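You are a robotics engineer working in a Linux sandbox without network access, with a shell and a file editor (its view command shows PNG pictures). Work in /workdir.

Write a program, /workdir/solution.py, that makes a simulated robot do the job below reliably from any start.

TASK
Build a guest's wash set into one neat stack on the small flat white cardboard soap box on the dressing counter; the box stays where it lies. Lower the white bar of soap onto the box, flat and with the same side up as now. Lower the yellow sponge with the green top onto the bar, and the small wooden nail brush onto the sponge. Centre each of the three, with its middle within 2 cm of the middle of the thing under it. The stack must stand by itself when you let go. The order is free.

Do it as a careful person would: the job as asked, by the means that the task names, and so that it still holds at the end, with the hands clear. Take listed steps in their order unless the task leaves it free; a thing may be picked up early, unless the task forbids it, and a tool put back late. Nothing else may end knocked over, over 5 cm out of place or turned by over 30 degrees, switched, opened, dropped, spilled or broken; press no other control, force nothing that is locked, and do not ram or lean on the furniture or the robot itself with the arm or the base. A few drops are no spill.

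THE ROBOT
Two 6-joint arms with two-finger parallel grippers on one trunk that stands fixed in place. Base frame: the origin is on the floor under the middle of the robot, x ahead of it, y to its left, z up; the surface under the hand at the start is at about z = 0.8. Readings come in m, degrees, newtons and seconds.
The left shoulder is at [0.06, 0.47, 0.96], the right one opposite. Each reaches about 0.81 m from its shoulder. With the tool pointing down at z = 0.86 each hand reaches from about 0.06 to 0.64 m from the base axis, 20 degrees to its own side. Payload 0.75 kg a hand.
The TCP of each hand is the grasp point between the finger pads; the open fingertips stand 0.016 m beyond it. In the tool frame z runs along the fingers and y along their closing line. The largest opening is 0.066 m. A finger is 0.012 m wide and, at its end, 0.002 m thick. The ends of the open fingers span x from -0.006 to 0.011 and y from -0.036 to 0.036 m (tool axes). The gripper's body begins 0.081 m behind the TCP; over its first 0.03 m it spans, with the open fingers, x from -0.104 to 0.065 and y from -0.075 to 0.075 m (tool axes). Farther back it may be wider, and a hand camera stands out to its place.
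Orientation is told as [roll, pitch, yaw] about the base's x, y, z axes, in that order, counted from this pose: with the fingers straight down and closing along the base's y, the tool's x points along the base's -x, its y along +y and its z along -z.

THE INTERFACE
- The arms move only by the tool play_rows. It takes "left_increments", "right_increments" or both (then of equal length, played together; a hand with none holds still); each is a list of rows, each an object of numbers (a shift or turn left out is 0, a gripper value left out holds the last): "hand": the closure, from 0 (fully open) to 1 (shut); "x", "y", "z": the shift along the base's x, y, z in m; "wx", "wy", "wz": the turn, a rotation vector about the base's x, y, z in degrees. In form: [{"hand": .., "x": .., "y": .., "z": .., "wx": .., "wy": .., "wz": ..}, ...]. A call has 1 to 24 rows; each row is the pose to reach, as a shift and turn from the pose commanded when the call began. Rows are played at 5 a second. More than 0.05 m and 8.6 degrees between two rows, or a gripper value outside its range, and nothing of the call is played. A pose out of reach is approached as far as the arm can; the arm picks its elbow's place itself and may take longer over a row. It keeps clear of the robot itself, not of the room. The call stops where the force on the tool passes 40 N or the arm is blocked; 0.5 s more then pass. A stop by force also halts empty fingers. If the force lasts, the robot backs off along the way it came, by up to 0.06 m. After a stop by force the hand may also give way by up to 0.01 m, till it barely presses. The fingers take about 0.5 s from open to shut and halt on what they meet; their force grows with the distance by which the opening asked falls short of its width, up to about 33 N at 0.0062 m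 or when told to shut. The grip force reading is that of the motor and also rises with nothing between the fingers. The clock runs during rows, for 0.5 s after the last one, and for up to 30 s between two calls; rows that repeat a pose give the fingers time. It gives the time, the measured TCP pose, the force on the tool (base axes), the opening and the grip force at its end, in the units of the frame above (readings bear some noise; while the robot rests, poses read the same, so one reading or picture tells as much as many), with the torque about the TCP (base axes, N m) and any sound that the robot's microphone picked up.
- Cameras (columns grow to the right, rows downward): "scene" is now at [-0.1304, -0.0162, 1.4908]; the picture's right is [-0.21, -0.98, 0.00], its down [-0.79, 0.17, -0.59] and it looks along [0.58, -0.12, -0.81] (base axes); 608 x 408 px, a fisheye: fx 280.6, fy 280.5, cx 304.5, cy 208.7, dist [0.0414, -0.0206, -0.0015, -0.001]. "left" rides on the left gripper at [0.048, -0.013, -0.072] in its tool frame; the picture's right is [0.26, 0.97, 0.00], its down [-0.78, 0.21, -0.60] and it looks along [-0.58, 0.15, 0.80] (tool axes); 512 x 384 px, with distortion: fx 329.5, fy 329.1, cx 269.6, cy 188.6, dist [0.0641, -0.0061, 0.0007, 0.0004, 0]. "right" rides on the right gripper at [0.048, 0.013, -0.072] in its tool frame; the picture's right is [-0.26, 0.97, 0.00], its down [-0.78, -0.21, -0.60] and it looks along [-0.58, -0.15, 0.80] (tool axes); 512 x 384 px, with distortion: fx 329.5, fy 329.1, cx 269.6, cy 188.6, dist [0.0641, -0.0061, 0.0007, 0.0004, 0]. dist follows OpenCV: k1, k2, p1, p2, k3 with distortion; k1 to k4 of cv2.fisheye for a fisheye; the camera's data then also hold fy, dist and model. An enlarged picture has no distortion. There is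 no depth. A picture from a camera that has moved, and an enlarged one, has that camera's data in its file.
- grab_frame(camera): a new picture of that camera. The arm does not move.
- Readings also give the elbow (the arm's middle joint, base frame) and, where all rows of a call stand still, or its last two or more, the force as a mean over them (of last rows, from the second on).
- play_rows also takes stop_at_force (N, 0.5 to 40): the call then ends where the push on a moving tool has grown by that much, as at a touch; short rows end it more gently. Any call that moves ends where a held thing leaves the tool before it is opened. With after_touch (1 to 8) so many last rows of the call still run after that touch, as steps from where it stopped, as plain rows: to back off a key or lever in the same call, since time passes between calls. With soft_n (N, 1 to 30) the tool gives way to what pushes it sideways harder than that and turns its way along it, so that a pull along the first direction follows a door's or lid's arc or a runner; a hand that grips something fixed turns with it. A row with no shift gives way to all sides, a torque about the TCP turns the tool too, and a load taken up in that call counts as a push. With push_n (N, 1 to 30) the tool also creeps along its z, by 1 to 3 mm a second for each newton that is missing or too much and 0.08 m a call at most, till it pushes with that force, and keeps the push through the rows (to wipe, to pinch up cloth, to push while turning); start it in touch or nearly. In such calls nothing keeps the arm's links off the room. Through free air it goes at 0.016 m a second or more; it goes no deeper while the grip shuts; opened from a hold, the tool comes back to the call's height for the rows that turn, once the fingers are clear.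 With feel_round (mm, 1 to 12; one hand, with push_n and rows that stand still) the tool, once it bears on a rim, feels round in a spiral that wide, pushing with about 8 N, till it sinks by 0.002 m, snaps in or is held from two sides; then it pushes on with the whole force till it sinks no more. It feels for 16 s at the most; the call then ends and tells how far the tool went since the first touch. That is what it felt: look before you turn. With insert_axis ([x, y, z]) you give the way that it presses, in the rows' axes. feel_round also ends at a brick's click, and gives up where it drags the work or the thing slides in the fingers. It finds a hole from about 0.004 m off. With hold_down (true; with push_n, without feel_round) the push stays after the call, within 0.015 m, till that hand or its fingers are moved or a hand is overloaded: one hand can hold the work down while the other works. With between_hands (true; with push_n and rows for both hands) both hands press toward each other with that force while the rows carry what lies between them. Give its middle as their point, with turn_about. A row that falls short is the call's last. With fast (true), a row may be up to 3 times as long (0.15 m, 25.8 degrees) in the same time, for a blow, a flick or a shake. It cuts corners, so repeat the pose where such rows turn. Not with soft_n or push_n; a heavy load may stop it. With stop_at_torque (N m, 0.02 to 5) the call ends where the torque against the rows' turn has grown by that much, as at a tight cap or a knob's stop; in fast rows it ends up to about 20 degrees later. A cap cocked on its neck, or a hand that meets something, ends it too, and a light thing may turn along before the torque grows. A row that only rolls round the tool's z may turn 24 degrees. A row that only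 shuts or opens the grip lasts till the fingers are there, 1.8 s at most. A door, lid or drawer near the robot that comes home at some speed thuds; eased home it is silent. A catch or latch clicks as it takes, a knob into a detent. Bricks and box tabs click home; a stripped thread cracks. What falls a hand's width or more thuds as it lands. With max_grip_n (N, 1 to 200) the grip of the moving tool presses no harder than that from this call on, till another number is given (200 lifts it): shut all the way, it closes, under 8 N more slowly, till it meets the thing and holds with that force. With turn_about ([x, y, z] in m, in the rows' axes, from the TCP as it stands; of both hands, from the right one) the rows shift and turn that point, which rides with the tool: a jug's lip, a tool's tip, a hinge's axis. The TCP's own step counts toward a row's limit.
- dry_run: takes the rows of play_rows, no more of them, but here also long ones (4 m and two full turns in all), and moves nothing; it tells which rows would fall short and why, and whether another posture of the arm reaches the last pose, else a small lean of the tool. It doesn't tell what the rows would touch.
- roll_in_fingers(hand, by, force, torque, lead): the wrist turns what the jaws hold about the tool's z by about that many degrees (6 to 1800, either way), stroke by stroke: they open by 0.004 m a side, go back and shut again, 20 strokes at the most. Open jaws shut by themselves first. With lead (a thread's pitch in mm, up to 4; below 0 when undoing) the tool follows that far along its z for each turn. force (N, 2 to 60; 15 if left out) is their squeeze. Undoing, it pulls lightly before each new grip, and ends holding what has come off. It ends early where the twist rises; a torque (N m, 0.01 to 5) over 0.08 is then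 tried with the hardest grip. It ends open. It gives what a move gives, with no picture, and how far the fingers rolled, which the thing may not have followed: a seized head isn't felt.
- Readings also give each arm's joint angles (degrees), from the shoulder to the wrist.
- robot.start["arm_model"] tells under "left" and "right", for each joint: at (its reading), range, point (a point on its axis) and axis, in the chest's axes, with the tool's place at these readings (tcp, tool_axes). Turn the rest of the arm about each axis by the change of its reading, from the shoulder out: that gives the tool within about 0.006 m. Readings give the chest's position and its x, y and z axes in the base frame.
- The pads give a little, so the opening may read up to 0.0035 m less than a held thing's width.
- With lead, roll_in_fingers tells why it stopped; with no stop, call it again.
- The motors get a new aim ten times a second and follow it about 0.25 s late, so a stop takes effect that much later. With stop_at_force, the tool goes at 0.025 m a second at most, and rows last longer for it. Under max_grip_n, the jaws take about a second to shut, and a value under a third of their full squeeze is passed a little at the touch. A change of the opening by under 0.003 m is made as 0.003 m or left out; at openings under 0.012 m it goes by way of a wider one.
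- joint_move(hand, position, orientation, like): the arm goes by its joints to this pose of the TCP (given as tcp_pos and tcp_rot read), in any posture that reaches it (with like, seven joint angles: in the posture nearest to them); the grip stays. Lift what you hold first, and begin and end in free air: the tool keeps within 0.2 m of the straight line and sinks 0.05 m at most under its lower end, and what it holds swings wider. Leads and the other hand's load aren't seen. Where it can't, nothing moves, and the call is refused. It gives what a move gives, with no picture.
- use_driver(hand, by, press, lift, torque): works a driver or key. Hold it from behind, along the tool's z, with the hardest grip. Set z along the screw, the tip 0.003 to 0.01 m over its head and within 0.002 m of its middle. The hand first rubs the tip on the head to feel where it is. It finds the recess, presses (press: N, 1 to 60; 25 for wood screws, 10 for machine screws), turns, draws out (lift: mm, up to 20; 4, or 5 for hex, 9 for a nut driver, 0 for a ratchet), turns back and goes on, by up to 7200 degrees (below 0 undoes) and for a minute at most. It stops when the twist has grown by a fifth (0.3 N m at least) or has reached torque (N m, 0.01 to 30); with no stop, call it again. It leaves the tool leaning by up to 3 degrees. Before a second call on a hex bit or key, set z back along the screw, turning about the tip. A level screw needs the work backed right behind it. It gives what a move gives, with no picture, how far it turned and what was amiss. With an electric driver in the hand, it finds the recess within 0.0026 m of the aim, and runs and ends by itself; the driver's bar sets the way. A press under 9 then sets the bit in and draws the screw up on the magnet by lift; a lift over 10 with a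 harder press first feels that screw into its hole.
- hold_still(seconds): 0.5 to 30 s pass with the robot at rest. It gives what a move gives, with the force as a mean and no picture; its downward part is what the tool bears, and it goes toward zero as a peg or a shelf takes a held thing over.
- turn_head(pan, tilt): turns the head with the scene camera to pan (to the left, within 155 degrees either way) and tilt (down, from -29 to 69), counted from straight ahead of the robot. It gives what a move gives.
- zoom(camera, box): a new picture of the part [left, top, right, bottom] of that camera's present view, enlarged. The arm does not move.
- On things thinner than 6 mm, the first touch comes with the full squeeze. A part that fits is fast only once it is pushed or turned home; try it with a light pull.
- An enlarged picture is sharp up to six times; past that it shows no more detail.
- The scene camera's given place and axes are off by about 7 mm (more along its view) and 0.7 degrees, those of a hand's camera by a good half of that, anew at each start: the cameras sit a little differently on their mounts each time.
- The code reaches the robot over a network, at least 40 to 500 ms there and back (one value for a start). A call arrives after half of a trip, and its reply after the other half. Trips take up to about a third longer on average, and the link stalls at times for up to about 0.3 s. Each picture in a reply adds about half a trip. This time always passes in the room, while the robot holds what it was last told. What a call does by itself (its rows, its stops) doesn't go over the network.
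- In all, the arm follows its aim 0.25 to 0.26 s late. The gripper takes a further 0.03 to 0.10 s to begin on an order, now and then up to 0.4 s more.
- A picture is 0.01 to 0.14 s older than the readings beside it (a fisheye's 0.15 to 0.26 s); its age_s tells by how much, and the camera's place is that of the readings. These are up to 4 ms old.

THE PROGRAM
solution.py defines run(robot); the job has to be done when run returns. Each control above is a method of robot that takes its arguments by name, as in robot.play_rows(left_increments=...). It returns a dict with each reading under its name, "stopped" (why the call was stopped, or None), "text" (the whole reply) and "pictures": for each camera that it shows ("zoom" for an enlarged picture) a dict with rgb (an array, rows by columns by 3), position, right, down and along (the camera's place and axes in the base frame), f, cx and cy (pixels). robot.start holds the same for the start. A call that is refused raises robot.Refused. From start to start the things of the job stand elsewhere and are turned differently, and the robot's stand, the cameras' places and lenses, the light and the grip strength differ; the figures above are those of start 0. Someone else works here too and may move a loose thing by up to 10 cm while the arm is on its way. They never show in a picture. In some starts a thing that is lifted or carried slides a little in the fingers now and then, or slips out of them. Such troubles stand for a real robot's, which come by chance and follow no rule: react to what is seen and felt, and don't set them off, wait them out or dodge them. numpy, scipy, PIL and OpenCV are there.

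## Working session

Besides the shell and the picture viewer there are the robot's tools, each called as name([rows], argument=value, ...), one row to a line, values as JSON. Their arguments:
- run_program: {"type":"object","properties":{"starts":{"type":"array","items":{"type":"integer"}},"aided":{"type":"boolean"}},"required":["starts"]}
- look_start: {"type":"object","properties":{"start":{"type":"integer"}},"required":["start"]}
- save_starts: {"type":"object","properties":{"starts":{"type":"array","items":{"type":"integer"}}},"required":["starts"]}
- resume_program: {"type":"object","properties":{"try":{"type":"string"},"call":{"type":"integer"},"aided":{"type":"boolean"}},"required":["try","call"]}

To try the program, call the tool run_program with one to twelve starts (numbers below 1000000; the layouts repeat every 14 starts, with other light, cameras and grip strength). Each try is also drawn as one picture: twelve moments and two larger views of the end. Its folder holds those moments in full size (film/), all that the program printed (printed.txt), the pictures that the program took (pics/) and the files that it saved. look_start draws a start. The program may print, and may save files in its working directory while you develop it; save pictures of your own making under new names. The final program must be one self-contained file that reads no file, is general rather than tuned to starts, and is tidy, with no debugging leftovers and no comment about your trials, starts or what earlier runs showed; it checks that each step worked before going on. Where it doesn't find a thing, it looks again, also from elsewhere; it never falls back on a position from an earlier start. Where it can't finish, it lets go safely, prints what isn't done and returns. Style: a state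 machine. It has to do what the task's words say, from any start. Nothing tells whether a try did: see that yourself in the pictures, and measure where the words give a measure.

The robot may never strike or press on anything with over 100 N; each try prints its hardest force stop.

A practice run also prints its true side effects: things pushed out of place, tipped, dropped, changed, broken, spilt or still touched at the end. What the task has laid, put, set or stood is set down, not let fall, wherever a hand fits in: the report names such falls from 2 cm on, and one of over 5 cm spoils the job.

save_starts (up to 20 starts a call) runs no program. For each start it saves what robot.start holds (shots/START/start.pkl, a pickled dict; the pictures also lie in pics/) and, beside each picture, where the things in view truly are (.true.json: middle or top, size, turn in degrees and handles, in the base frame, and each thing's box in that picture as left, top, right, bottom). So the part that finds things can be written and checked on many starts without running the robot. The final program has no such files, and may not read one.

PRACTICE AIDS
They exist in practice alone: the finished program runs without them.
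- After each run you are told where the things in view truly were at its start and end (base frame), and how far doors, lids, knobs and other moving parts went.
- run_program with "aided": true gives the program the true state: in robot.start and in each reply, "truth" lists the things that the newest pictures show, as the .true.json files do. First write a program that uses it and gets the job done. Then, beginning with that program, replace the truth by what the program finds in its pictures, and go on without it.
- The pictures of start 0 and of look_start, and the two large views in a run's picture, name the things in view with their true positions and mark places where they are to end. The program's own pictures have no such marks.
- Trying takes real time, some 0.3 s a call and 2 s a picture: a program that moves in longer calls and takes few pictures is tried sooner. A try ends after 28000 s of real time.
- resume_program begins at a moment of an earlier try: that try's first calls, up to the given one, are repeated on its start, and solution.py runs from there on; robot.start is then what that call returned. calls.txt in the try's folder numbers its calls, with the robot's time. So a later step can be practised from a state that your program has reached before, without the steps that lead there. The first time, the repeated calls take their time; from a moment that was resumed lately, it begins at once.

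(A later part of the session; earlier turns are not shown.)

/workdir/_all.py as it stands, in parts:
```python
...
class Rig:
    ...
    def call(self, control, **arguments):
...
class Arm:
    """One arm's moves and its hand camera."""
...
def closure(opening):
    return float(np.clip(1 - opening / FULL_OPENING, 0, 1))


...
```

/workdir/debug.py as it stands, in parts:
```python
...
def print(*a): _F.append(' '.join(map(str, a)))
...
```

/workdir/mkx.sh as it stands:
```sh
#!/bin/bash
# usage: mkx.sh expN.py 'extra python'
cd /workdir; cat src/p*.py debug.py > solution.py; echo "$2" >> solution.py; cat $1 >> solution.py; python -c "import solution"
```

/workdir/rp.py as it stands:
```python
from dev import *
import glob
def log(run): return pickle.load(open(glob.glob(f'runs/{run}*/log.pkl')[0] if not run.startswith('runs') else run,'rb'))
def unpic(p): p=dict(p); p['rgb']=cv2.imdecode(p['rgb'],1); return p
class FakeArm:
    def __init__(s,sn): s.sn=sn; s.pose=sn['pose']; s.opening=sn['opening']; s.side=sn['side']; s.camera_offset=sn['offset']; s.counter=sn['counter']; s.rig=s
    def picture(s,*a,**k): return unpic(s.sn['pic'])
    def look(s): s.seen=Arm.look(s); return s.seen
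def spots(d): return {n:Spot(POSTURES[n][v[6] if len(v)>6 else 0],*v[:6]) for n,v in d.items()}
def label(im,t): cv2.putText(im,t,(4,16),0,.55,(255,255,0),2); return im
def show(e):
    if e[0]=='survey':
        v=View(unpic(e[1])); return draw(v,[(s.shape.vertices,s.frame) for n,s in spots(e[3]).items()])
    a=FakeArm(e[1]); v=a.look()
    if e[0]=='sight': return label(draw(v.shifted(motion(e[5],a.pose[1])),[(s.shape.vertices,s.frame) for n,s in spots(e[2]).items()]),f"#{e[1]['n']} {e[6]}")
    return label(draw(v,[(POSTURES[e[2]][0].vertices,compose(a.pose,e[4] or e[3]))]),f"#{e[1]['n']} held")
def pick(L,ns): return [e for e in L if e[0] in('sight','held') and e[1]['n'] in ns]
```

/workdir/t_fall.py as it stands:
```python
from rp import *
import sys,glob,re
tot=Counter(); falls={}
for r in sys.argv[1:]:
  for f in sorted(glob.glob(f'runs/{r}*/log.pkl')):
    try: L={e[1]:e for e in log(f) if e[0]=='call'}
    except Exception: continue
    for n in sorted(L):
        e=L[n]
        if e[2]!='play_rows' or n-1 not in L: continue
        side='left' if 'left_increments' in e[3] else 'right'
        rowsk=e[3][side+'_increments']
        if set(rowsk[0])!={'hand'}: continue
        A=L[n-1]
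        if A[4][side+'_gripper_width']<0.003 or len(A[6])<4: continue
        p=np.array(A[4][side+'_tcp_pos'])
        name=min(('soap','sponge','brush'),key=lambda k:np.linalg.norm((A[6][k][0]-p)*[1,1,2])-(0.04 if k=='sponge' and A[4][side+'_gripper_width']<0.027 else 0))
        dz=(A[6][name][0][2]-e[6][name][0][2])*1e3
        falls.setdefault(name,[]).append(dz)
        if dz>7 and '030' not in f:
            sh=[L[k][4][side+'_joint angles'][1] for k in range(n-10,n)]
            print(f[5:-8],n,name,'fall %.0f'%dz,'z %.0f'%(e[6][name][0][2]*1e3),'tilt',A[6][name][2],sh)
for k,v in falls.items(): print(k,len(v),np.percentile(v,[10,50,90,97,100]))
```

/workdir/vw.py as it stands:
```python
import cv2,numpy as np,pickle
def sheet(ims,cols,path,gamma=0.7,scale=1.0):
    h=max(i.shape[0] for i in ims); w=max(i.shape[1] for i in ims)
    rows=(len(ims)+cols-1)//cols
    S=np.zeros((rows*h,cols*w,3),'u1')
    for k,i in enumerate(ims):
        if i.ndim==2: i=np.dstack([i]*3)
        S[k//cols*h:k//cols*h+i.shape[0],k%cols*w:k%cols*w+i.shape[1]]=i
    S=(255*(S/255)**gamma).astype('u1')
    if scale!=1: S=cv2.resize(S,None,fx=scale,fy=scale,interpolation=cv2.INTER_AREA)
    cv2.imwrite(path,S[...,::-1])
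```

```bash
cd /workdir && cp exp13.py exp15.py && cat >> exp15.py <<'EOF'
_lg = Arm.let_go
def _lg1(self, opening):
    if self.opening > 0.027: return _lg(self, opening)
    self.rig.call("play_rows", **{f"{self.side}_increments": [{"hand": closure(opening)}] * 3})
Arm.let_go = _lg1
EOF
./mkx.sh exp15.py 'CYCLES=7; FORCES=[22]'; grep -n -B14 -A10 "GRASP: the" runs/033_start53/log.txt | cut -c1-200; grep -n -B10 -A10 "brush has moved" runs/033_start39/log.txt | cut -c1-260
```

```text
264-   seen box(462,118,800,y-8,p0) soap(465,118,834,y-9,p0) sponge(464,136,864,y-11,p0) brush(357,286,800,y72,p2) | true soap(467,121,849,y-9,t0) box(466,119,817,y172,t0) sponge(467,138,877,y-12,t+6)
265-   stack soap(1,2,32,y-1,t0) sponge(-3,17,28,y-3,t+6)
266- MOVE sponge left 45 13 c5 (464,136,864,y-11) (370,-55,800,y-75)
267- APPROACH #625 t 976.2
268-   #629 sponge [0.96, 0.96, 0.79] t [-2.3 -9.4 10.9] w [-1.1 -3.  -0.5] z 999
269-   #631 sponge [0.96] t [-3.6 -9.6 10. ] w [-0.6 -3.7 -0.4] z 989
270-   #633 sponge [0.96] t [ -3.8 -11.7   8.5] w [ 0.2 -3.8 -0.6] z 962
271-   #635 sponge [0.94] t [-2.6 -9.3  7.8] w [ 0.2 -3.8 -0. ] z 942
272-   #637 sponge [0.95] t [-2.3 -9.   7.9] w [ 0.2 -3.8  0.1] z 926
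273-   #639 sponge [1.0] t [-1.7 -8.5  8.1] w [ 0.2 -3.8  0.2] z 913
274-   #641 sponge [0.97] t [-1.  -8.3  8.4] w [ 0.2 -3.8  0.3] z 904
275-   #643 sponge [0.86] t [-0.4 -7.7  8.5] w [ 0.2 -3.8  0.6] z 892
276-   #645 sponge [0.78] t [ 0.4 -7.1  8.3] w [ 0.2 -3.8  0.7] z 884
277- GRASP #645 t 1009.1
278:GRASP: the fingers do not close on the sponge
279- RECOVER #647 t 1018.1
280- RETREAT #653 t 1027.3
281- SURVEY #655 t 1033.5
282-   seen box(462,118,800,y-8,p0) soap(465,121,834,y-16,p0) sponge(472,235,800,y-4,p1) brush(356,286,800,y73,p2) | true soap(467,123,849,y-12,t0) box(466,120,817,y172,t0) sponge(476,236,816,y174,t+0
283-   stack soap(0,3,32,y-4,t0)
3-   cal right True [-1.5 -3.8 -2.6]
4- SURVEY #7 t 12.1
5-   seen box(464,125,800,y-9,p0) soap(395,-20,800,y-1,p0) sponge(352,147,800,y1,p0) brush(471,51,800,y-1,p0) | true soap(399,-25,815,y0,t0) box(465,119,817,y172,t0) sponge(353,139,816,y180,t+0) brush(475,47,817,y0,t0)
6-   stack 
7- PLAN #9 t 14.2
8- MOVE brush left 0 20 c9 (471,51,800,y-1) (355,275,800,y-90)
9- APPROACH #9 t 14.2
10-   #14 brush [1.0, 0.58, 0.63] t [-2.3 -6.2  1.6] w [ 1.2 -2.1 -2.1] z 908
11-   #16 brush [1.0] t [-2.5 -5.8  1.7] w [ 1.2 -2.4 -2.1] z 906
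12-   #18 brush [0.0] t [-2.5 -5.8  1.7] w [ 1.2 -2.4 -2.1] z 877
13:APPROACH: the brush has moved
14- RECOVER #18 t 31.6
15- RETREAT #25 t 41.8
16- SURVEY #27 t 47.9
17-   seen box(464,125,800,y-9,p0) soap(395,-20,800,y0,p0) sponge(352,147,800,y1,p0) brush(443,62,800,y1,p0) | true soap(399,-25,815,y0,t0) box(465,119,817,y172,t0) sponge(353,139,816,y180,t+0) brush(447,57,817,y1,t0)
18-   stack 
19- PLAN #29 t 49.2
20- MOVE brush left 0 0 c19 (443,62,800,y1) (355,290,800,y75)
21- APPROACH #29 t 49.2
22-   #33 brush [1.0, 0.51, 0.53] t [-2.9 -0.5 -3.8] w [ 1.6 -3.7 -0.2] z 909
23-   #35 brush [1.0] t [-3.1 -0.7 -4.9] w [ 1.7 -3.7 -0. ] z 913
```

run_program(starts=[67,53,74], aided=true)

```text
start 67: the program ran to its end; ended at 1120 s after 887 calls; force stops 0; side effects: none; picture: runs/034_start67/film.png
truly, at the start (base frame, m): bar of soap middle [0.399, -0.025, 0.815], turned 0.0 degrees; soap box middle [0.465, 0.119, 0.817], turned 172.0 degrees; sponge middle [0.353, 0.139, 0.816]; nail brush middle [0.475, 0.047, 0.817], turned 0.0 degrees; dryer switch middle [0.652, 0.221, 0.847], slid to -0.0 (shut 0.0, open 0.014); powder brush middle [0.65, 0.44, 0.873], turned -90.0 degrees; plum hair dryer middle [0.687, 0.277, 0.833], turned -90.0 degrees; top middle drawer middle [0.492, 0.33, 0.667], slid to 0.0 (shut 0.0, open 0.41); gold ring middle [0.62, 0.03, 0.807], turned -90.0 degrees; trinket dish middle [0.62, 0.03, 0.809], turned -90.0 degrees; silver bangle middle [0.585, -0.085, 0.806], turned -90.0 degrees; wide counter drawer middle [0.491, -0.14, 0.685], slid to 0.0 (shut 0.0, open 0.41)
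truly, at the end (base frame, m): bar of soap middle [0.47, 0.127, 0.849], turned -16.0 degrees; soap box middle [0.473, 0.123, 0.817], turned 162.0 degrees; sponge middle [0.503, 0.179, 0.835]; nail brush middle [0.358, 0.342, 0.817], turned 88.0 degrees; lid middle [0.625, -0.375, 0.848], turned -80.0 degrees; powder brush middle [0.65, 0.44, 0.873], turned -90.0 degrees; pink hair roller middle [0.62, -0.5, 0.834], turned -90.0 degrees; body butter jar middle [0.625, -0.375, 0.825], turned -80.0 degrees; pink hair roller middle [0.605, -0.565, 0.834], turned -90.0 degrees; toothbrush head middle [0.714, -0.345, 0.992], turned -90.0 degrees; top middle drawer middle [0.492, 0.33, 0.667], slid to 0.0 (shut 0.0, open 0.41); dryer switch middle [0.652, 0.221, 0.847], slid to -0.0 (shut 0.0, open 0.014)
truly, parts that move: dryer switch slides from 0 (shut) to 14 (open) mm: -0 at the start, -0 to -0 on the way, -0 at the end; top middle drawer slides from 0 (shut) to 410 (open) mm: 0 at the start, 0 to 0 on the way, 0 at the end; wide counter drawer slides from 0 (shut) to 410 (open) mm: 0 at the start, 0 to 0 on the way, 0 at the end; toothbrush button slides from 0 (shut) to 2 (open) mm: -0 at the start, -0 to -0 on the way, -0 at the end; cleaner start key slides from 0 (shut) to 2 (open) mm: -0 at the start, -0 to -0 on the way, -0 at the end; jewelry cleaner lid turns from 0 (shut) to 104 (open) degrees: -0 at the start, -0 to -0 on the way, -0 at the end; second middle drawer slides from 0 (shut) to 410 (open) mm: 0 at the start, 0 to 0 on the way, 0 at the end
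APPROACH: the soap has moved; CARRY: a move was stopped: stopped in row 1 (l; SHOVE: the soap is not where it was; SHOVE: the soap is not where it was; Not done: sponge, brush soap(-4,3,32,y2,t0)

start 53: the program ran to its end; ended at 939 s after 595 calls; force stops 0; side effects: none; picture: runs/034_start53/film.png
truly, at the start (base frame, m): bar of soap middle [0.399, -0.025, 0.815], turned 0.0 degrees; soap box middle [0.465, 0.119, 0.817], turned 172.0 degrees; sponge middle [0.353, 0.139, 0.816]; nail brush middle [0.475, 0.047, 0.817], turned 0.0 degrees; silver bangle middle [0.585, -0.085, 0.806], turned -90.0 degrees; wide counter drawer middle [0.491, -0.14, 0.685], slid to 0.0 (shut 0.0, open 0.41); dryer switch middle [0.652, 0.221, 0.847], slid to -0.0 (shut 0.0, open 0.014); gold ring middle [0.62, 0.03, 0.807], turned -90.0 degrees; trinket dish middle [0.62, 0.03, 0.809], turned -90.0 degrees; comb middle [0.64, -0.215, 0.802], turned -52.0 degrees; powder brush middle [0.65, 0.44, 0.873], turned -90.0 degrees; lid middle [0.625, -0.375, 0.848], turned -80.0 degrees; top middle drawer middle [0.492, 0.33, 0.667], slid to 0.0 (shut 0.0, open 0.41); body butter jar middle [0.625, -0.375, 0.825], turned -80.0 degrees; plum hair dryer middle [0.687, 0.277, 0.833], turned -90.0 degrees; toothbrush head middle [0.714, -0.345, 0.992], turned -90.0 degrees
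truly, at the end (base frame, m): bar of soap middle [0.466, 0.121, 0.849], turned -9.0 degrees; soap box middle [0.465, 0.119, 0.817], turned 172.0 degrees; sponge middle [0.46, 0.119, 0.88]; nail brush middle [0.448, 0.06, 0.817], turned -1.0 degrees; powder brush middle [0.65, 0.44, 0.873], turned -90.0 degrees; lid middle [0.625, -0.375, 0.848], turned -80.0 degrees; pink hair roller middle [0.62, -0.5, 0.834], turned -90.0 degrees; body butter jar middle [0.625, -0.375, 0.825], turned -80.0 degrees; pink hair roller middle [0.605, -0.565, 0.834], turned -90.0 degrees; top middle drawer middle [0.492, 0.33, 0.667], slid to 0.0 (shut 0.0, open 0.41); toothbrush head middle [0.714, -0.345, 0.992], turned -90.0 degrees; toothbrush button middle [0.7, -0.345, 0.904], slid to -0.0 (shut 0.0, open 0.002); dryer switch middle [0.652, 0.221, 0.847], slid to -0.0 (shut 0.0, open 0.014)
truly, parts that move: wide counter drawer slides from 0 (shut) to 410 (open) mm: 0 at the start, 0 to 0 on the way, 0 at the end; dryer switch slides from 0 (shut) to 14 (open) mm: -0 at the start, -0 to -0 on the way, -0 at the end; top middle drawer slides from 0 (shut) to 410 (open) mm: 0 at the start, 0 to 0 on the way, 0 at the end; toothbrush button slides from 0 (shut) to 2 (open) mm: -0 at the start, -0 to -0 on the way, -0 at the end; cleaner start key slides from 0 (shut) to 2 (open) mm: -0 at the start, -0 to -0 on the way, -0 at the end; jewelry cleaner lid turns from 0 (shut) to 104 (open) degrees: -0 at the start, -0 to -0 on the way, -0 at the end; second middle drawer slides from 0 (shut) to 410 (open) mm: 0 at the start, 0 to 0 on the way, 0 at the end
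APPROACH: the brush has moved soap(1,2,32,y-1,t0) sponge(-6,-3,31,y-1,t+0)

start 74: the program ran to its end; ended at 751 s after 562 calls; force stops 0; side effects: none; picture: runs/034_start74/film.png
truly, at the start (base frame, m): bar of soap middle [0.518, 0.018, 0.815], turned 0.0 degrees; soap box middle [0.507, 0.116, 0.817], turned 149.0 degrees; sponge middle [0.467, 0.239, 0.816]; nail brush middle [0.416, -0.106, 0.817], turned 0.0 degrees; silver bangle middle [0.635, -0.135, 0.806], turned -90.0 degrees; gold ring middle [0.67, -0.02, 0.807], turned -90.0 degrees; trinket dish middle [0.67, -0.02, 0.809], turned -90.0 degrees; wide counter drawer middle [0.541, -0.19, 0.685], slid to 0.0 (shut 0.0, open 0.41); dryer switch middle [0.702, 0.171, 0.847], slid to -0.0 (shut 0.0, open 0.014); powder brush middle [0.7, 0.39, 0.873], turned -90.0 degrees; comb middle [0.69, -0.265, 0.802], turned -52.0 degrees; top middle drawer middle [0.542, 0.28, 0.667], slid to 0.0 (shut 0.0, open 0.41)
truly, at the end (base frame, m): bar of soap middle [0.509, 0.118, 0.849], turned -19.0 degrees; soap box middle [0.507, 0.116, 0.817], turned 149.0 degrees; sponge middle [0.511, 0.123, 0.88]; nail brush middle [0.416, -0.106, 0.817], turned 0.0 degrees; lid middle [0.675, -0.425, 0.848], turned -80.0 degrees; powder brush middle [0.7, 0.39, 0.873], turned -90.0 degrees; body butter jar middle [0.675, -0.425, 0.825], turned -80.0 degrees; pink hair roller middle [0.67, -0.55, 0.834], turned -90.0 degrees; pink hair roller middle [0.655, -0.615, 0.834], turned -90.0 degrees
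truly, parts that move: wide counter drawer slides from 0 (shut) to 410 (open) mm: 0 at the start, 0 to 0 on the way, 0 at the end; dryer switch slides from 0 (shut) to 14 (open) mm: -0 at the start, -0 to -0 on the way, -0 at the end; top middle drawer slides from 0 (shut) to 410 (open) mm: 0 at the start, 0 to 0 on the way, 0 at the end; cleaner start key slides from 0 (shut) to 2 (open) mm: -0 at the start, -0 to -0 on the way, -0 at the end; jewelry cleaner lid turns from 0 (shut) to 104 (open) degrees: -0 at the start, -0 to -0 on the way, -0 at the end; second middle drawer slides from 0 (shut) to 410 (open) mm: 0 at the start, 0 to 0 on the way, 0 at the end
 soap(1,3,32,y12,t0) sponge(0,5,31,y-2,t+4)
```

```bash
cd /workdir; python3 t_dr.py 034; python3 t_fall.py 034
```

```text
034_start53 167 l F 22 w11.2 ST rel -40 z882 +5 +1 d(6,1,-2) hand(0,-0,-1) pitch 13 roll -9 o0(-10,3) o1(-5,3) T0>0
034_start53 231 l F 22 w10.5 ct rel -42 z816 +3 +0 d(7,0,0) hand(-1,-2,-4) pitch 9 roll 2 
034_start53 305 l F 22 w6.3 ST rel -49 z880 +2 +0 d(4,-0,0) hand(0,-0,-0) pitch 9 roll -3 o0(-8,2) o1(-5,2) T0>0
034_start53 374 l F 22 w7.0 ct rel -46 z816 +1 +0 d(6,-1,0) hand(-1,-1,-4) pitch 9 roll 2 
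034_start53 447 l F 22 w6.6 ST rel -48 z880 +2 +1 d(5,0,0) hand(0,0,-0) pitch 9 roll -3 o0(-10,4) o1(-5,4) T0>0
034_start53 510 l F 22 w10.1 ct rel -42 z816 +4 +0 d(6,1,0) hand(-1,-1,-5) pitch 9 roll 2 
034_start53 583 l F 22 w6.3 ST rel -43 z880 +2 +0 d(4,-1,0) hand(0,0,-1) pitch 9 roll -2 o0(-10,3) o1(-6,2) T0>0
034_start67 420 l F 14 w8.8 ct rel -50 z816 +1 +0 d(2,-1,0) hand(-0,4,-2) pitch 5 roll -5 
034_start67 570 l F 22 w6.4 ST rel  42 z881 +5 +0 d(4,-0,-1) hand(-0,0,-1) pitch 5 roll 4 o0(-10,-5) o1(-7,-3) T5>11
034_start67 636 l F 22 w6.6 ct rel -48 z816 +0 +0 d(3,-1,0) hand(2,6,1) pitch 4 roll -8 
034_start67 714 l F 22 w6.6 ST rel -46 z883 +7 +0 d(3,1,-3) hand(0,-0,-0) pitch 5 roll -11 o0(-5,5) o1(-2,6) T10>11
034_start67 777 l F 22 w6.6 ct rel -49 z816 +1 +0 d(4,0,0) hand(-0,0,-2) pitch 3 roll -7 
034_start67 855 l F 22 w9.9 ST rel -44 z882 +7 +19 d(58,29,-47) hand(-1,0,-1) pitch 4 roll -9 o0(-5,3) o1(53,32) T1>0
034_start74 159 l F 22 w8.2 ST rel -47 z882 +4 +0 d(4,-4,-2) hand(1,-0,-1) pitch 9 roll 3 o0(-6,5) o1(-2,1) T0>0
034_start74 222 l F 22 w7.4 ct rel -46 z818 +6 +0 d(8,0,-2) hand(0,11,-2) pitch 12 roll -8 
034_start74 291 l F 22 w12.0 ST rel  39 z885 +4 +5 d(2,3,-5) hand(0,-0,0) pitch 14 roll 3 o0(-10,-2) o1(-7,1) T0>0
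034_start74 348 l F 22 w7.4 ct rel  44 z819 +6 +0 d(7,-0,-3) hand(0,-4,-4) pitch 17 roll 5 
034_start74 421 l F 22 w10.6 ST rel  42 z883 +8 +0 d(6,1,-3) hand(-1,-1,-3) pitch 14 roll 3 o0(-10,4) o1(-5,4) T11>11
034_start74 480 l F 22 w7.0 ct rel -44 z816 +1 +0 d(5,-0,0) hand(2,2,-5) pitch 13 roll -8 
034_start74 551 l F 22 w11.6 ST rel  40 z885 +5 +5 d(3,5,-5) hand(1,1,-0) pitch 14 roll 2 o0(-7,-1) o1(-4,4) T0>0
14.0 0 1 along [2.18 2.18 2.18 2.18 2.18] side [0.5 0.5 0.5 0.5 0.5]
22.0 1 11 along [ 2.48  2.71  4.41  5.8  58.  ] side [-29.34  -0.94   0.2    3.84   5.07]
22.0 0 8 along [3.42 4.15 6.26 7.59 8.48] side [-0.85 -0.48 -0.21  1.21  1.34]
034_start67 855 sponge fall 47 z 835 tilt +7 [37.8, 38.2, 38.2, 38.3, 38.4, 38.9, 39.2, 39.4, 39.7, 39.7]
soap 4 [0.   0.   0.7  0.91 1.  ]
sponge 20 [ 0.    0.5   5.   23.06 47.  ]
brush 1 [0. 0. 0. 0. 0.]
```

```bash
cd /workdir; grep -v "^   hand\|^ [A-Z]* #" runs/034_start67/log.txt | cut -c1-250 | awk 'NR>22' | grep -v "^   #.*\[[01]\.[7-9][0-9]*\]\|^   #.*\[1.0\]" | head -120
```

```text
   #88 soap [1.0, 1.0] t [ 14.6 -13.1  -0.3] w [-0.4 -3.1 -0.8] z 900
   #90 soap [0.0] t [ 14.6 -13.1  -0.3] w [-0.4 -3.1 -0.8] z 878
APPROACH: the soap has moved
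   seen box(482,122,800,y-8,p0) soap(388,-113,800,y4,p0) sponge(365,142,800,y2,p0) brush(367,347,800,y-90,p0) | true soap(372,-109,815,y3,t0) box(465,119,817,y172,t0) sponge(353,139,816,y180,t+0) brush(359,342,817,y88,t0)
   stack 
 MOVE soap right 0 20 c5 (388,-113,800,y4) (370,-25,800,y-90)
   reseat True [-1.6 -0.  -2.1]
   at [ 0.1  1.6 -1.7] [-0.7 -0.7 -1.3]
   before 
   seen box(482,122,800,y-8,p0) soap(375,-23,800,y-92,p0) sponge(365,142,800,y2,p0) brush(367,347,800,y-90,p0) | true soap(360,-21,815,y-92,t0) box(465,119,817,y172,t0) sponge(353,139,816,y180,t+0) brush(359,342,817,y88,t0)
   stack 
 MOVE soap left 0 20 c2 (375,-23,800,y-92) (482,122,834,y-8)
   #165 box [1.0, 1.0] t [18.4 -5.5  4.3] w [-0.6 -3.1 -1.3] z 917
CARRY: a move was stopped: stopped in row 1 (left hand): the held thing left the tool; the commanded pose is now the measured one
   seen box(482,122,800,y-8,p0) soap(361,158,800,y-36,p0) brush(367,347,800,y-90,p0) | true soap(331,148,846,y149,t3) box(465,119,817,y172,t0) sponge(353,140,816,y-179,t+0) brush(359,342,817,y88,t0)
   stack soap(130,44,29,y-23,t3)
 GLIMPSE True {'sponge': 2} {'box': (482, 122, -8), 'soap': (361, 158, -36), 'brush': (367, 347, -90), 'sponge': (368, 143, 0)}
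 MOVE sponge-SHOVE left 270 20 c22 (368,143,800,y0) (368,83,800,y0)
   #233 soap [] t [0. 0. 0.] w [ 3.1 -3.8  0. ] z 915
SHOVE: the soap is not where it was
   seen box(482,122,800,y-8,p0) soap(361,158,800,y-36,p0) brush(367,347,800,y-90,p0) | true soap(331,148,846,y149,t3) box(465,119,817,y172,t0) sponge(353,140,816,y-179,t+0) brush(359,342,817,y88,t0)
   stack soap(130,44,29,y-23,t3)
 GLIMPSE True {'sponge': 2, 'soap': 1} {'box': (482, 122, -8), 'soap': (361, 158, -36), 'brush': (367, 347, -90), 'sponge': (368, 143, 0)}
 MOVE sponge-SHOVE left 450 20 c22 (368,143,800,y0) (368,83,800,y0)
   #252 soap [0.47] t [0. 0. 0.] w [ 3.1 -3.8  0. ] z 933
SHOVE: the soap is not where it was
   seen box(482,122,800,y-8,p0) soap(361,158,800,y-36,p0) brush(367,347,800,y-90,p0) | true soap(331,148,846,y149,t3) box(465,119,817,y172,t0) sponge(353,140,816,y-179,t+0) brush(359,342,817,y88,t0)
   stack soap(130,44,29,y-23,t3)
 GLIMPSE True {'sponge': 2, 'soap': 2} {'box': (482, 122, -8), 'soap': (361, 158, -36), 'brush': (367, 347, -90), 'sponge': (368, 143, 0)}
 MOVE soap-SHOVE left 90 20 c24 (361,158,800,y-36) (444,270,800,y-36)
   shoved soap(429,319,815,y-168,t0) box(473,123,817,y162,t0) sponge(434,254,824,y-177,t+8) brush(358,342,817,y88,t0)
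   seen box(490,126,800,y-19,p0) soap(442,328,800,y14,p0) sponge(454,263,800,y-0,p0) brush(366,348,800,y-92,p0) | true soap(429,319,815,y-168,t0) box(473,123,817,y162,t0) sponge(434,254,824,y-177,t+8) brush(358,342,817,y88,t0)
   stack 
 MOVE sponge-SHOVE left 360 10 c1 (454,263,800,y-0) (394,263,800,y-0)
   #326 soap [0.82, 0.81] t [ 12.3   3.4 -11.2] w [ 5.2 -3.   1.3] z 944
   shoved soap(429,319,815,y-168,t0) box(473,123,817,y162,t0) sponge(397,254,816,y-176,t+0) brush(358,342,817,y88,t0)
   seen box(490,126,800,y-19,p0) soap(444,329,800,y5,p0) sponge(408,258,800,y5,p0) brush(366,348,800,y-92,p0) | true soap(429,319,815,y-168,t0) box(473,123,817,y162,t0) sponge(397,254,816,y-176,t+0) brush(358,342,817,y88,t0)
   stack 
 MOVE sponge left 45 13 c4 (408,258,800,y5) (400,-10,800,y-60)
   #373 sponge [1.0, 1.0] t [14.8 -5.8  5.5] w [ 2.3 -3.5 -1.8] z 936
   at [ 0.6 -0.4 -3.2] [-0.1 -3.1 -2.7]
   before 
 @ F14 45 w9 t+1 rel (-2,1,0) 
   seen box(490,126,800,y-19,p0) soap(442,329,800,y12,p0) sponge(403,-19,800,y-61,p0) brush(366,348,800,y-92,p0) | true soap(429,323,815,y-169,t11) box(473,123,817,y162,t0) sponge(386,-18,816,y-62,t+0) brush(358,342,817,y88,t0)
   stack 
 MOVE soap left 0 28 c4 (442,329,800,y12) (490,126,834,y161)
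   #435 box [0.99, 0.53] t [14.8 -9.7  5.8] w [ 1.2 -4.  -2. ] z 925
   reseat True [-2.6 -1.9 -0.3]
   at [ 0.2 -0.3  6.8] [-1.2 -3.9 -2.9]
   before soap(-3,4,33,y2,t5)
   seen box(490,126,800,y-19,p0) soap(489,130,834,y161,p0) sponge(403,-19,800,y-61,p0) brush(366,348,800,y-91,p0) | true soap(470,127,849,y-16,t0) box(473,123,817,y162,t0) sponge(386,-18,816,y-62,t+0) brush(358,342,817,y88,t0)
   stack soap(-4,3,32,y2,t0)
 MOVE sponge left -45 13 c1 (403,-19,800,y-61) (489,130,864,y-19)
   #510 soap [0.71, 0.91] t [23.3 -5.3 -5. ] w [ 2.3 -0.6 -0.4] z 975
   #526 sponge [1.0, 1.0] t [ 17.7 -10.2  -3. ] w [ 1.7 -1.3  1.2] z 930
   overlap 0.88
   at [-0.9 -0.4  1.3] [ 0.  -6.8  1.8]
   before soap(-4,2,32,y2,t5) sponge(-11,4,32,y-5,t+5)
 @ F22 -45 w6 t+5 rel (-4,0,-1) STACK before (10,5,32) after (7,3,31) t+0 soap (-1,2,0)
   seen box(490,126,800,y-19,p0) soap(489,130,834,y161,p0) sponge(480,133,864,y-17,p0) brush(366,348,800,y-90,p0) | true soap(469,124,849,y-16,t11) box(473,123,817,y162,t0) sponge(463,129,880,y163,t+0) brush(358,342,817,y88,t0)
   stack soap(-4,-0,32,y2,t11) sponge(-7,3,31,y-1,t+0)
 MOVE sponge left 45 13 c4 (480,133,864,y-17) (400,-10,800,y-60)
   #586 sponge [1.0, 0.42] t [21.8 -5.1  5.9] w [ 1.  -2.8 -1.1] z 996
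   at [ 0.4 -0.7 -1.3] [-0.5 -3.5 -2.9]
   before soap(-4,-0,32,y2,t11)
 @ F22 45 w7 t+0 rel (-3,1,0) 
   seen box(490,126,800,y-19,p0) soap(489,129,834,y163,p0) sponge(396,-16,800,y-61,p0) brush(366,348,800,y-91,p0) | true soap(469,124,849,y-16,t11) box(473,123,817,y162,t0) sponge(380,-15,816,y-61,t+0) brush(358,342,817,y88,t0)
   stack soap(-4,-0,32,y2,t11)
 MOVE sponge left 45 13 c1 (396,-16,800,y-61) (489,129,864,y-17)
   #652 soap [0.98, 0.99] t [23.4 -1.8 -1.1] w [-0.8 -2.9 -1.6] z 972
   #668 sponge [1.0, 0.72] t [ 14.9 -12.2   4.8] w [-0.4 -3.4 -0.3] z 930
   overlap 0.86
   at [-0.6  0.8 -0.6] [-0.5 -2.4 -6.4]
   before soap(-4,-0,32,y2,t10) sponge(-7,-0,34,y-2,t+7)
 @ F22 45 w7 t+7 rel (-3,-1,-3) STACK before (5,-5,34) after (2,-6,31) t+0 soap (0,0,0)
   seen box(490,126,800,y-19,p0) soap(489,128,834,y163,p0) sponge(481,132,864,y-17,p0) brush(367,348,800,y-90,p0) | true soap(469,124,849,y-16,t11) box(473,123,817,y162,t0) sponge(464,128,880,y-17,t+0) brush(358,342,817,y88,t0)
   stack soap(-4,-0,32,y2,t11) sponge(-6,2,31,y-1,t+0)
 MOVE sponge left 45 13 c4 (481,132,864,y-17) (400,-40,800,y-75)
   #730 sponge [1.0, 0.51] t [19.7 -2.2  6.1] w [-0.3 -3.7 -0.8] z 997
   at [ 0.   0.1 -1.6] [-0.3 -4.2 -2.2]
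   before soap(-4,3,32,y2,t0)
 @ F22 45 w7 t+1 rel (-4,-0,0) 
   seen box(490,126,800,y-19,p0) soap(489,130,834,y162,p0) sponge(396,-47,800,y-77,p0) brush(366,348,800,y-91,p0) | true soap(470,127,849,y-16,t0) box(473,123,817,y162,t0) sponge(380,-44,816,y-78,t+0) brush(358,342,817,y88,t0)
   stack soap(-4,3,32,y2,t0)
 MOVE sponge left 45 13 c1 (396,-47,800,y-77) (489,130,864,y-18)
   #809 sponge [1.0, 0.56] t [ 14.1 -11.8   4.5] w [-1.3 -3.9 -0.4] z 930
   overlap 0.88
   at [ 1.5 -0.5  1.8] [-0.6 -2.6 -5.1]
   before soap(-4,3,32,y2,t1) sponge(-6,-2,33,y-2,t+7)
 @ F22 45 w10 t+7 rel (-58,-29,-47) STACK before (5,-3,33) after (-53,-32,-14) t+19 soap (0,0,0)
   seen box(490,126,800,y-19,p0) soap(488,130,834,y161,p0) brush(367,348,800,y-90,p0) | true soap(470,127,849,y-16,t0) box(473,123,817,y162,t0) sponge(503,179,835,y152,t+19) brush(358,342,817,y88,t0)
   stack soap(-4,3,32,y2,t0)
 GLIMPSE False {'sponge': 0, 'soap': 0, 'box': 0} {'box': (490, 126, -19), 'soap': (488, 130, 161), 'brush': (367, 348, -90)}
 GLIMPSE False {'sponge': 0, 'soap': 0, 'box': 0} {'box': (490, 126, -19), 'soap': (488, 130, 161), 'brush': (367, 348, -90)}
 GIVE_UP #887 t 1120.0
Not done: sponge, brush
```

```bash
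cd /workdir && ls runs/034_start67/pics | tail -16; cat src/p3_survey.py
```

```text
921_left.json
921_left.png
926_zoom.json
926_zoom.png
928_zoom.json
928_zoom.png
930_zoom.json
930_zoom.png
932_zoom.json
932_zoom.png
935_left.json
935_left.png
939_left.json
939_left.png
944_right.json
944_right.png

# ------------------------------------------------------------------------------------ survey

CELL = 0.0025
GRID_X = np.arange(0.2, 0.7, CELL)
GRID_Y = np.arange(-0.4, 0.5, CELL)
LIKELY = 0.65
CERTAIN = 0.85


def from_above(view, image, z):
    """An image of a view, laid out on the level plane at z: rows along x, columns along y."""
    plane = np.stack(np.broadcast_arrays(GRID_X[:, None], GRID_Y[None, :], z), axis=-1)
    return view.sample(image, view.project(plane))


def regions(view, things):
    """The pixels in which each thing should show, given those in front of it."""
    order = sorted(things, key=lambda name: (round(things[name].z, 2), -things[name].x))
    labels = np.full((view.height, view.width), -1)
    for index, name in enumerate(order):
        spot = things[name]
        vertices = np.vstack([spot.shape.vertices, *(vertices for _, vertices in spot.shape.parts)])
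        labels[view.silhouette(vertices, spot.frame) > 0] = index
    return {name: (labels == index) & (view.hidden == 0) for index, name in enumerate(order)}


def colour_match(view, spot, region):
    """How well a region has a thing's colours, from 0 to 1; lettering speaks against the soap."""
    matches = np.full(region.shape, np.nan)
    for colour, vertices in view.layers(spot.shape, spot.frame):
        matches = np.where(view.silhouette(vertices, spot.frame), view.maps[colour], matches)
    matches = matches[region & np.isfinite(matches)]
    return float(matches.mean() - (inked(view, region) if spot.shape is SOAP else 0.0)) if matches.size else 0.0


def inked(view, region):
    core = cv2.erode(region.astype(np.uint8), np.ones((int(np.sqrt(region.sum()) / 3) + 1,) * 2)) > 0
    return float(view.maps["print"][core].mean()) if core.any() else 0.0


def carried(group, origin, target):
    """A group of things after the rigid move that takes the spot origin to target."""
    rotation = turn(UP * (target.yaw - origin.yaw))
    return {name: Spot(spot.shape, *(rotation @ (spot.point - origin.point) + target.point),
                       wrap(spot.yaw + target.yaw - origin.yaw)) for name, spot in group.items()}


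def candidates(view, group, count=3, turns=range(-90, 90, 15)):
    """The likeliest places of a pile of things, by matching its outline all over the counter."""
    base = next(iter(group.values()))
    level = (base.z + max(spot.top for spot in group.values())) / 2
    ray = base.point - view.position
    maps = [from_above(view, view.maps[spot.shape.colour] * (1 - view.hidden), level) for spot in group.values()]
    scores = []
    for angle in turns:
        labels = np.zeros((97, 97), np.uint8)
        for index, spot in enumerate(carried(group, base, base.moved(-base.x, -base.y, angle)).values(), 1):
            points = placed(spot.shape.vertices, spot.frame)
            flat = (points + np.outer(level - points[:, 2], ray / ray[2]))[:, 1::-1] / CELL + 48
            cv2.fillConvexPoly(labels, np.int32(cv2.convexHull(flat.astype(np.float32)) * 8), index, shift=3)
        score = 0
        for index, colours in enumerate(maps, 1):
            inside = np.float32(labels == index)
            ring = cv2.dilate(inside, np.ones((7, 7))) * (labels == 0)
            score = score + cv2.filter2D(colours, -1, inside - 2 * ring, borderType=cv2.BORDER_CONSTANT)
        scores.append(score / np.count_nonzero(labels))
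    best, turned = np.max(scores, axis=0), np.argmax(scores, axis=0)
    for _ in range(count):
        row, column = np.unravel_index(np.argmax(best), best.shape)
        if best[row, column] < 0.25:
            return
        yield carried(group, base, base.moved(
            GRID_X[row] - base.x, GRID_Y[column] - base.y, turns[turned[row, column]]))
        cv2.circle(best, (int(column), int(row)), 16, 0, -1)


def nudged(things, changes):
    """Things shifted and turned by three numbers each; under the sponge the soap goes with the box."""
    changes = dict(zip(things, np.reshape(changes, (-1, 3))))
    if {"box", "soap", "sponge"} <= things.keys() and things["sponge"].z > things["soap"].z:
        changes["soap"] = changes["box"]
    return {name: spot.moved(*changes[name]) for name, spot in things.items()}


def swayed(pile, tilt):
    """A pile with all that rests on the soap's domed top tilted about x and y."""
    pile, slope = dict(pile), np.radians([-tilt[1], tilt[0]])
    for name in list(pile)[2:]:
        rise = (pile[name].point - pile["soap"].point)[:2] @ slope
        pile[name] = replace(pile[name], z=pile[name].z + rise, tilt_x=tilt[0], tilt_y=tilt[1])
    return pile


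def refine(view, group, keep_base):
    """Fit a pile of things to a view. Gives them level, each with its middle where it shows, and the likeness."""
    def spots_of(values):
        return swayed(nudged(group, values[2:]), values[:2])

    sigmas = np.array([6, 6, *[0.006, 0.006, 7] * len(group)])
    sigmas[2:5] *= 0.02 if keep_base else 1.0
    values, _, support = fit(
        view, shapes_of(group), lambda trial: {name: spot.frame for name, spot in spots_of(trial).items()},
        np.zeros(len(sigmas)), np.diag(sigmas ** -2.0), (8, 8, 5, 3, 3))
    spots = spots_of(values)
    level = {name: Spot(spot.shape, *placed(UP * spot.shape.size[2] / 2, spot.frame)[:2], group[name].z, spot.yaw)
             for name, spot in spots.items()}
    return level, likeness(view, spots, support)


def likeness(view, group, support):
    """How sure it is, from 0 to 1, that a fitted pile is what the picture shows."""
    shown, top = regions(view, group), list(group)[-1]
    matches = [colour_match(view, spot, shown[name]) for name, spot in group.items()]
    match = np.average(matches, weights=[shown[name].sum() + 1 for name in group])
    blank = 1 - ramp(inked(view, shown[top]), 0.1, 0.4) if top == "box" else 0.0
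    return (min(match, matches[-1]) + confirmed(support) - blank) / 2


def layered(view, pile, count):
    """A pile with so many of the layers on its base found each by itself, from the top down.

    The soap is where it accounts for the white beside the box, and covers none of the print.
    """
    pile, view, base = dict(pile), copy(view), next(iter(pile.values()))
    on_base = view.silhouette(base.shape.vertices, base.frame)
    view.maps = {**view.maps, "white": view.maps["white"] * (1 - on_base / 2) - view.maps["print"] * on_base}
    for name in list(pile)[:0:-1][:count]:
        places = (found[name] for found in candidates(view, {name: pile[name]}))
        pile[name] = next((place for place in places if place.distance(base) < 0.06), pile[name])
        covered = regions(view, {name: pile[name]})[name]
        view.maps = {colour: np.where(covered, 0.3, share) for colour, share in view.maps.items()}
    return pile


def fits_of(view, group):
    """Fits of a thing or a pile, each with its likeness; the less of a pile has to have moved, the likelier."""
    trials = [(guess, 1, False) for guess in candidates(view, next(candidates(view, group, 1), group))]
    trials += product([group], range(1, min(len(group), 3)), (True, False))
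    for guess, count, keep_base in trials:
        found, sureness = refine(view, layered(view, guess, count), keep_base)
        yield found, sureness + 0.04 * keep_base - 0.03 * (count - 1)


def locate(view, group):
    """Find a pile of things (bottom first), the top one in any posture; None where nothing fits."""
    top, expected = list(group.items())[-1]
    best, best_likeness = None, LIKELY
    for shape in sorted(POSTURES[top], key=lambda shape: shape is not expected.shape):
        for found, sureness in fits_of(view, {**group, top: replace(expected, shape=shape)}):
            sureness -= 0.0 if shape is expected.shape else 0.05
            if sureness > best_likeness:
                best, best_likeness = found, sureness
        if best_likeness > CERTAIN:
            break
    return best


def without_things(view, things):
    """The view with the known things counted as hidden."""
    view = copy(view)
    view.hidden = view.hidden | np.any(list(regions(view, things).values()), axis=0)
    return view


def without_colours(view, names):
    """The view with all that has the colour of the named things counted as hidden."""
    view = copy(view)
    for name in names:
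        patches = np.uint8(view.maps[POSTURES[name][0].colour] > 0.5)
        view.hidden = view.hidden | cv2.morphologyEx(patches, cv2.MORPH_OPEN, np.ones((5, 5)))
    return view


def with_loose(view, things):
    """Known things, together with those of the rest that rest on the counter beside them."""
    things = dict(things)
    for name in LAYERS:
        loose = None if name in things else locate(without_things(view, things), {name: Spot(POSTURES[name][0])})
        if loose and not any(spot.covers(loose[name].footprint(0.008))
                             for spot in things.values() if not spot.is_stacked):
            things.update(loose)
    return things


def glimpse(view, name, near):
    """Roughly where a thing is, by the patch of its colour nearest to a spot; None if there is none."""
    patches = [guess[name] for guess in candidates(view, {name: Spot(POSTURES[name][0])})]
    return min((patch for patch in patches if patch.distance(near) < 0.25), key=near.distance, default=None)


def interpret(view, pile):
    """Where the four things are: the stack is the expected pile, a lower part of it, or its top alone on the box."""
    stacks = [list(pile)[:height] for height in range(len(pile), 0, -1)]
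    if len(pile) > 2:
        stacks.append(["box", list(pile)[-1]])
    best, best_area = {}, 0.0
    for names in stacks:
        floors = COUNTER_Z + np.cumsum([0, *(pile[name].shape.size[2] for name in names)])
        stack = locate(without_colours(view, {"sponge", "brush"} - set(names)),
                       {name: replace(pile[name], z=floor) for name, floor in zip(names, floors)})
        if stack is None or not all(stack[lower].covers(stack[upper].point) for lower, upper in zip(names, names[1:])):
            continue
        things = with_loose(view, stack)
        area = sum(region.sum() * (2 * colour_match(view, things[name], region) - 1)
                   for name, region in regions(view, things).items())
        if (len(things), area) > (len(best), 1.01 * best_area):
            best, best_area = things, area
    return best


def clutter_and_edge(view, things):
    """For each cell of the grid, the distance to other belongings and to the counter's front edge.

    Belongings are patches of some size with sharp edges or a strong colour; shadows and stains are not.
    """
    red, blue, light = view.tones
    edge = GRID_X[front_edge(from_above(view, light, COUNTER_Z), things)]
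    inland = np.broadcast_to(GRID_X[:, None] - edge, (len(GRID_X), len(GRID_Y)))
    covered = np.any(list(regions(view, things).values()), axis=0)
    covered = cv2.dilate(from_above(view, np.float32(covered), COUNTER_Z), np.ones((11, 11))) > 0
    smooth = cv2.morphologyEx(light, cv2.MORPH_GRADIENT, np.ones((3, 3))) < 0.14
    bare = from_above(view, np.float32(smooth & (np.hypot(red, blue) < 0.2) & (light > -1)), COUNTER_Z) > 0.5
    _, patches = cv2.connectedComponents(np.uint8(~bare & ~covered & (inland > 0.02)))
    clutter = (patches > 0) & (np.bincount(patches.ravel())[patches] * CELL ** 2 > 0.0004)
    return cv2.distanceTransform(np.uint8(~clutter), cv2.DIST_L2, 5) * CELL, inland


def front_edge(light, things):
    """The grid row of the counter's front edge: the farthest long line before the nearest thing."""
    steps = np.abs(gaussian_filter1d(light, 1, axis=0, order=1))
    lines = np.median(maximum_filter1d(steps, 5, axis=0)[:, np.abs(GRID_Y) < 0.25], axis=1)
    lines[GRID_X > min(spot.x for spot in things.values())] = 0
    return int(np.flatnonzero(lines >= min(0.02, lines.max()))[-1])
```

```bash
cd /workdir && python3 - <<'EOF'
from dev import *
ims=[cv2.imread(f'runs/034_start67/pics/{n}.png')[...,::-1] for n in ('926_zoom','930_zoom','932_zoom','935_left','939_left','944_right')]
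print([i.shape for i in ims])
ims=[cv2.resize(i,(600,420)) for i in ims]
cv2.imwrite('v/a.png',np.vstack([np.hstack(ims[:3]),np.hstack(ims[3:])])[...,::-1])
EOF
cat dev.py | head -50
```

```text
[(608, 608, 3), (608, 608, 3), (608, 608, 3), (384, 512, 3), (384, 512, 3), (384, 512, 3)]
import glob,os
_src=''.join(open(f).read() for f in sorted(glob.glob('/workdir/src/p*.py')))
if open('/workdir/_all.py').read()!=_src: open('/workdir/_all.py','w').write(_src)
from _all import *
import _all
from vw import *; from data import *
np.set_printoptions(suppress=True,linewidth=200,precision=2)
def draw(view,items,color=(255,0,0)):
    im=np.ascontiguousarray(view.picture['rgb']).copy()
    for verts,fr in items:
        px=view.project(view.outline(verts,fr,120)@fr[0].T+fr[1])
        for u,v in px:
            if 0<=u<view.width-2 and 0<=v<view.height-1: im[int(round(v)),int(round(u))]=color; im[int(round(v)),int(round(u))+1]=color
    return im
def rd(rep,side): return np.array(rep[side+'_tcp_pos']),Rotation.from_euler('xyz',rep[side+'_tcp_rot'],degrees=True).as_matrix()@np.diag([-1.,1,-1])
```

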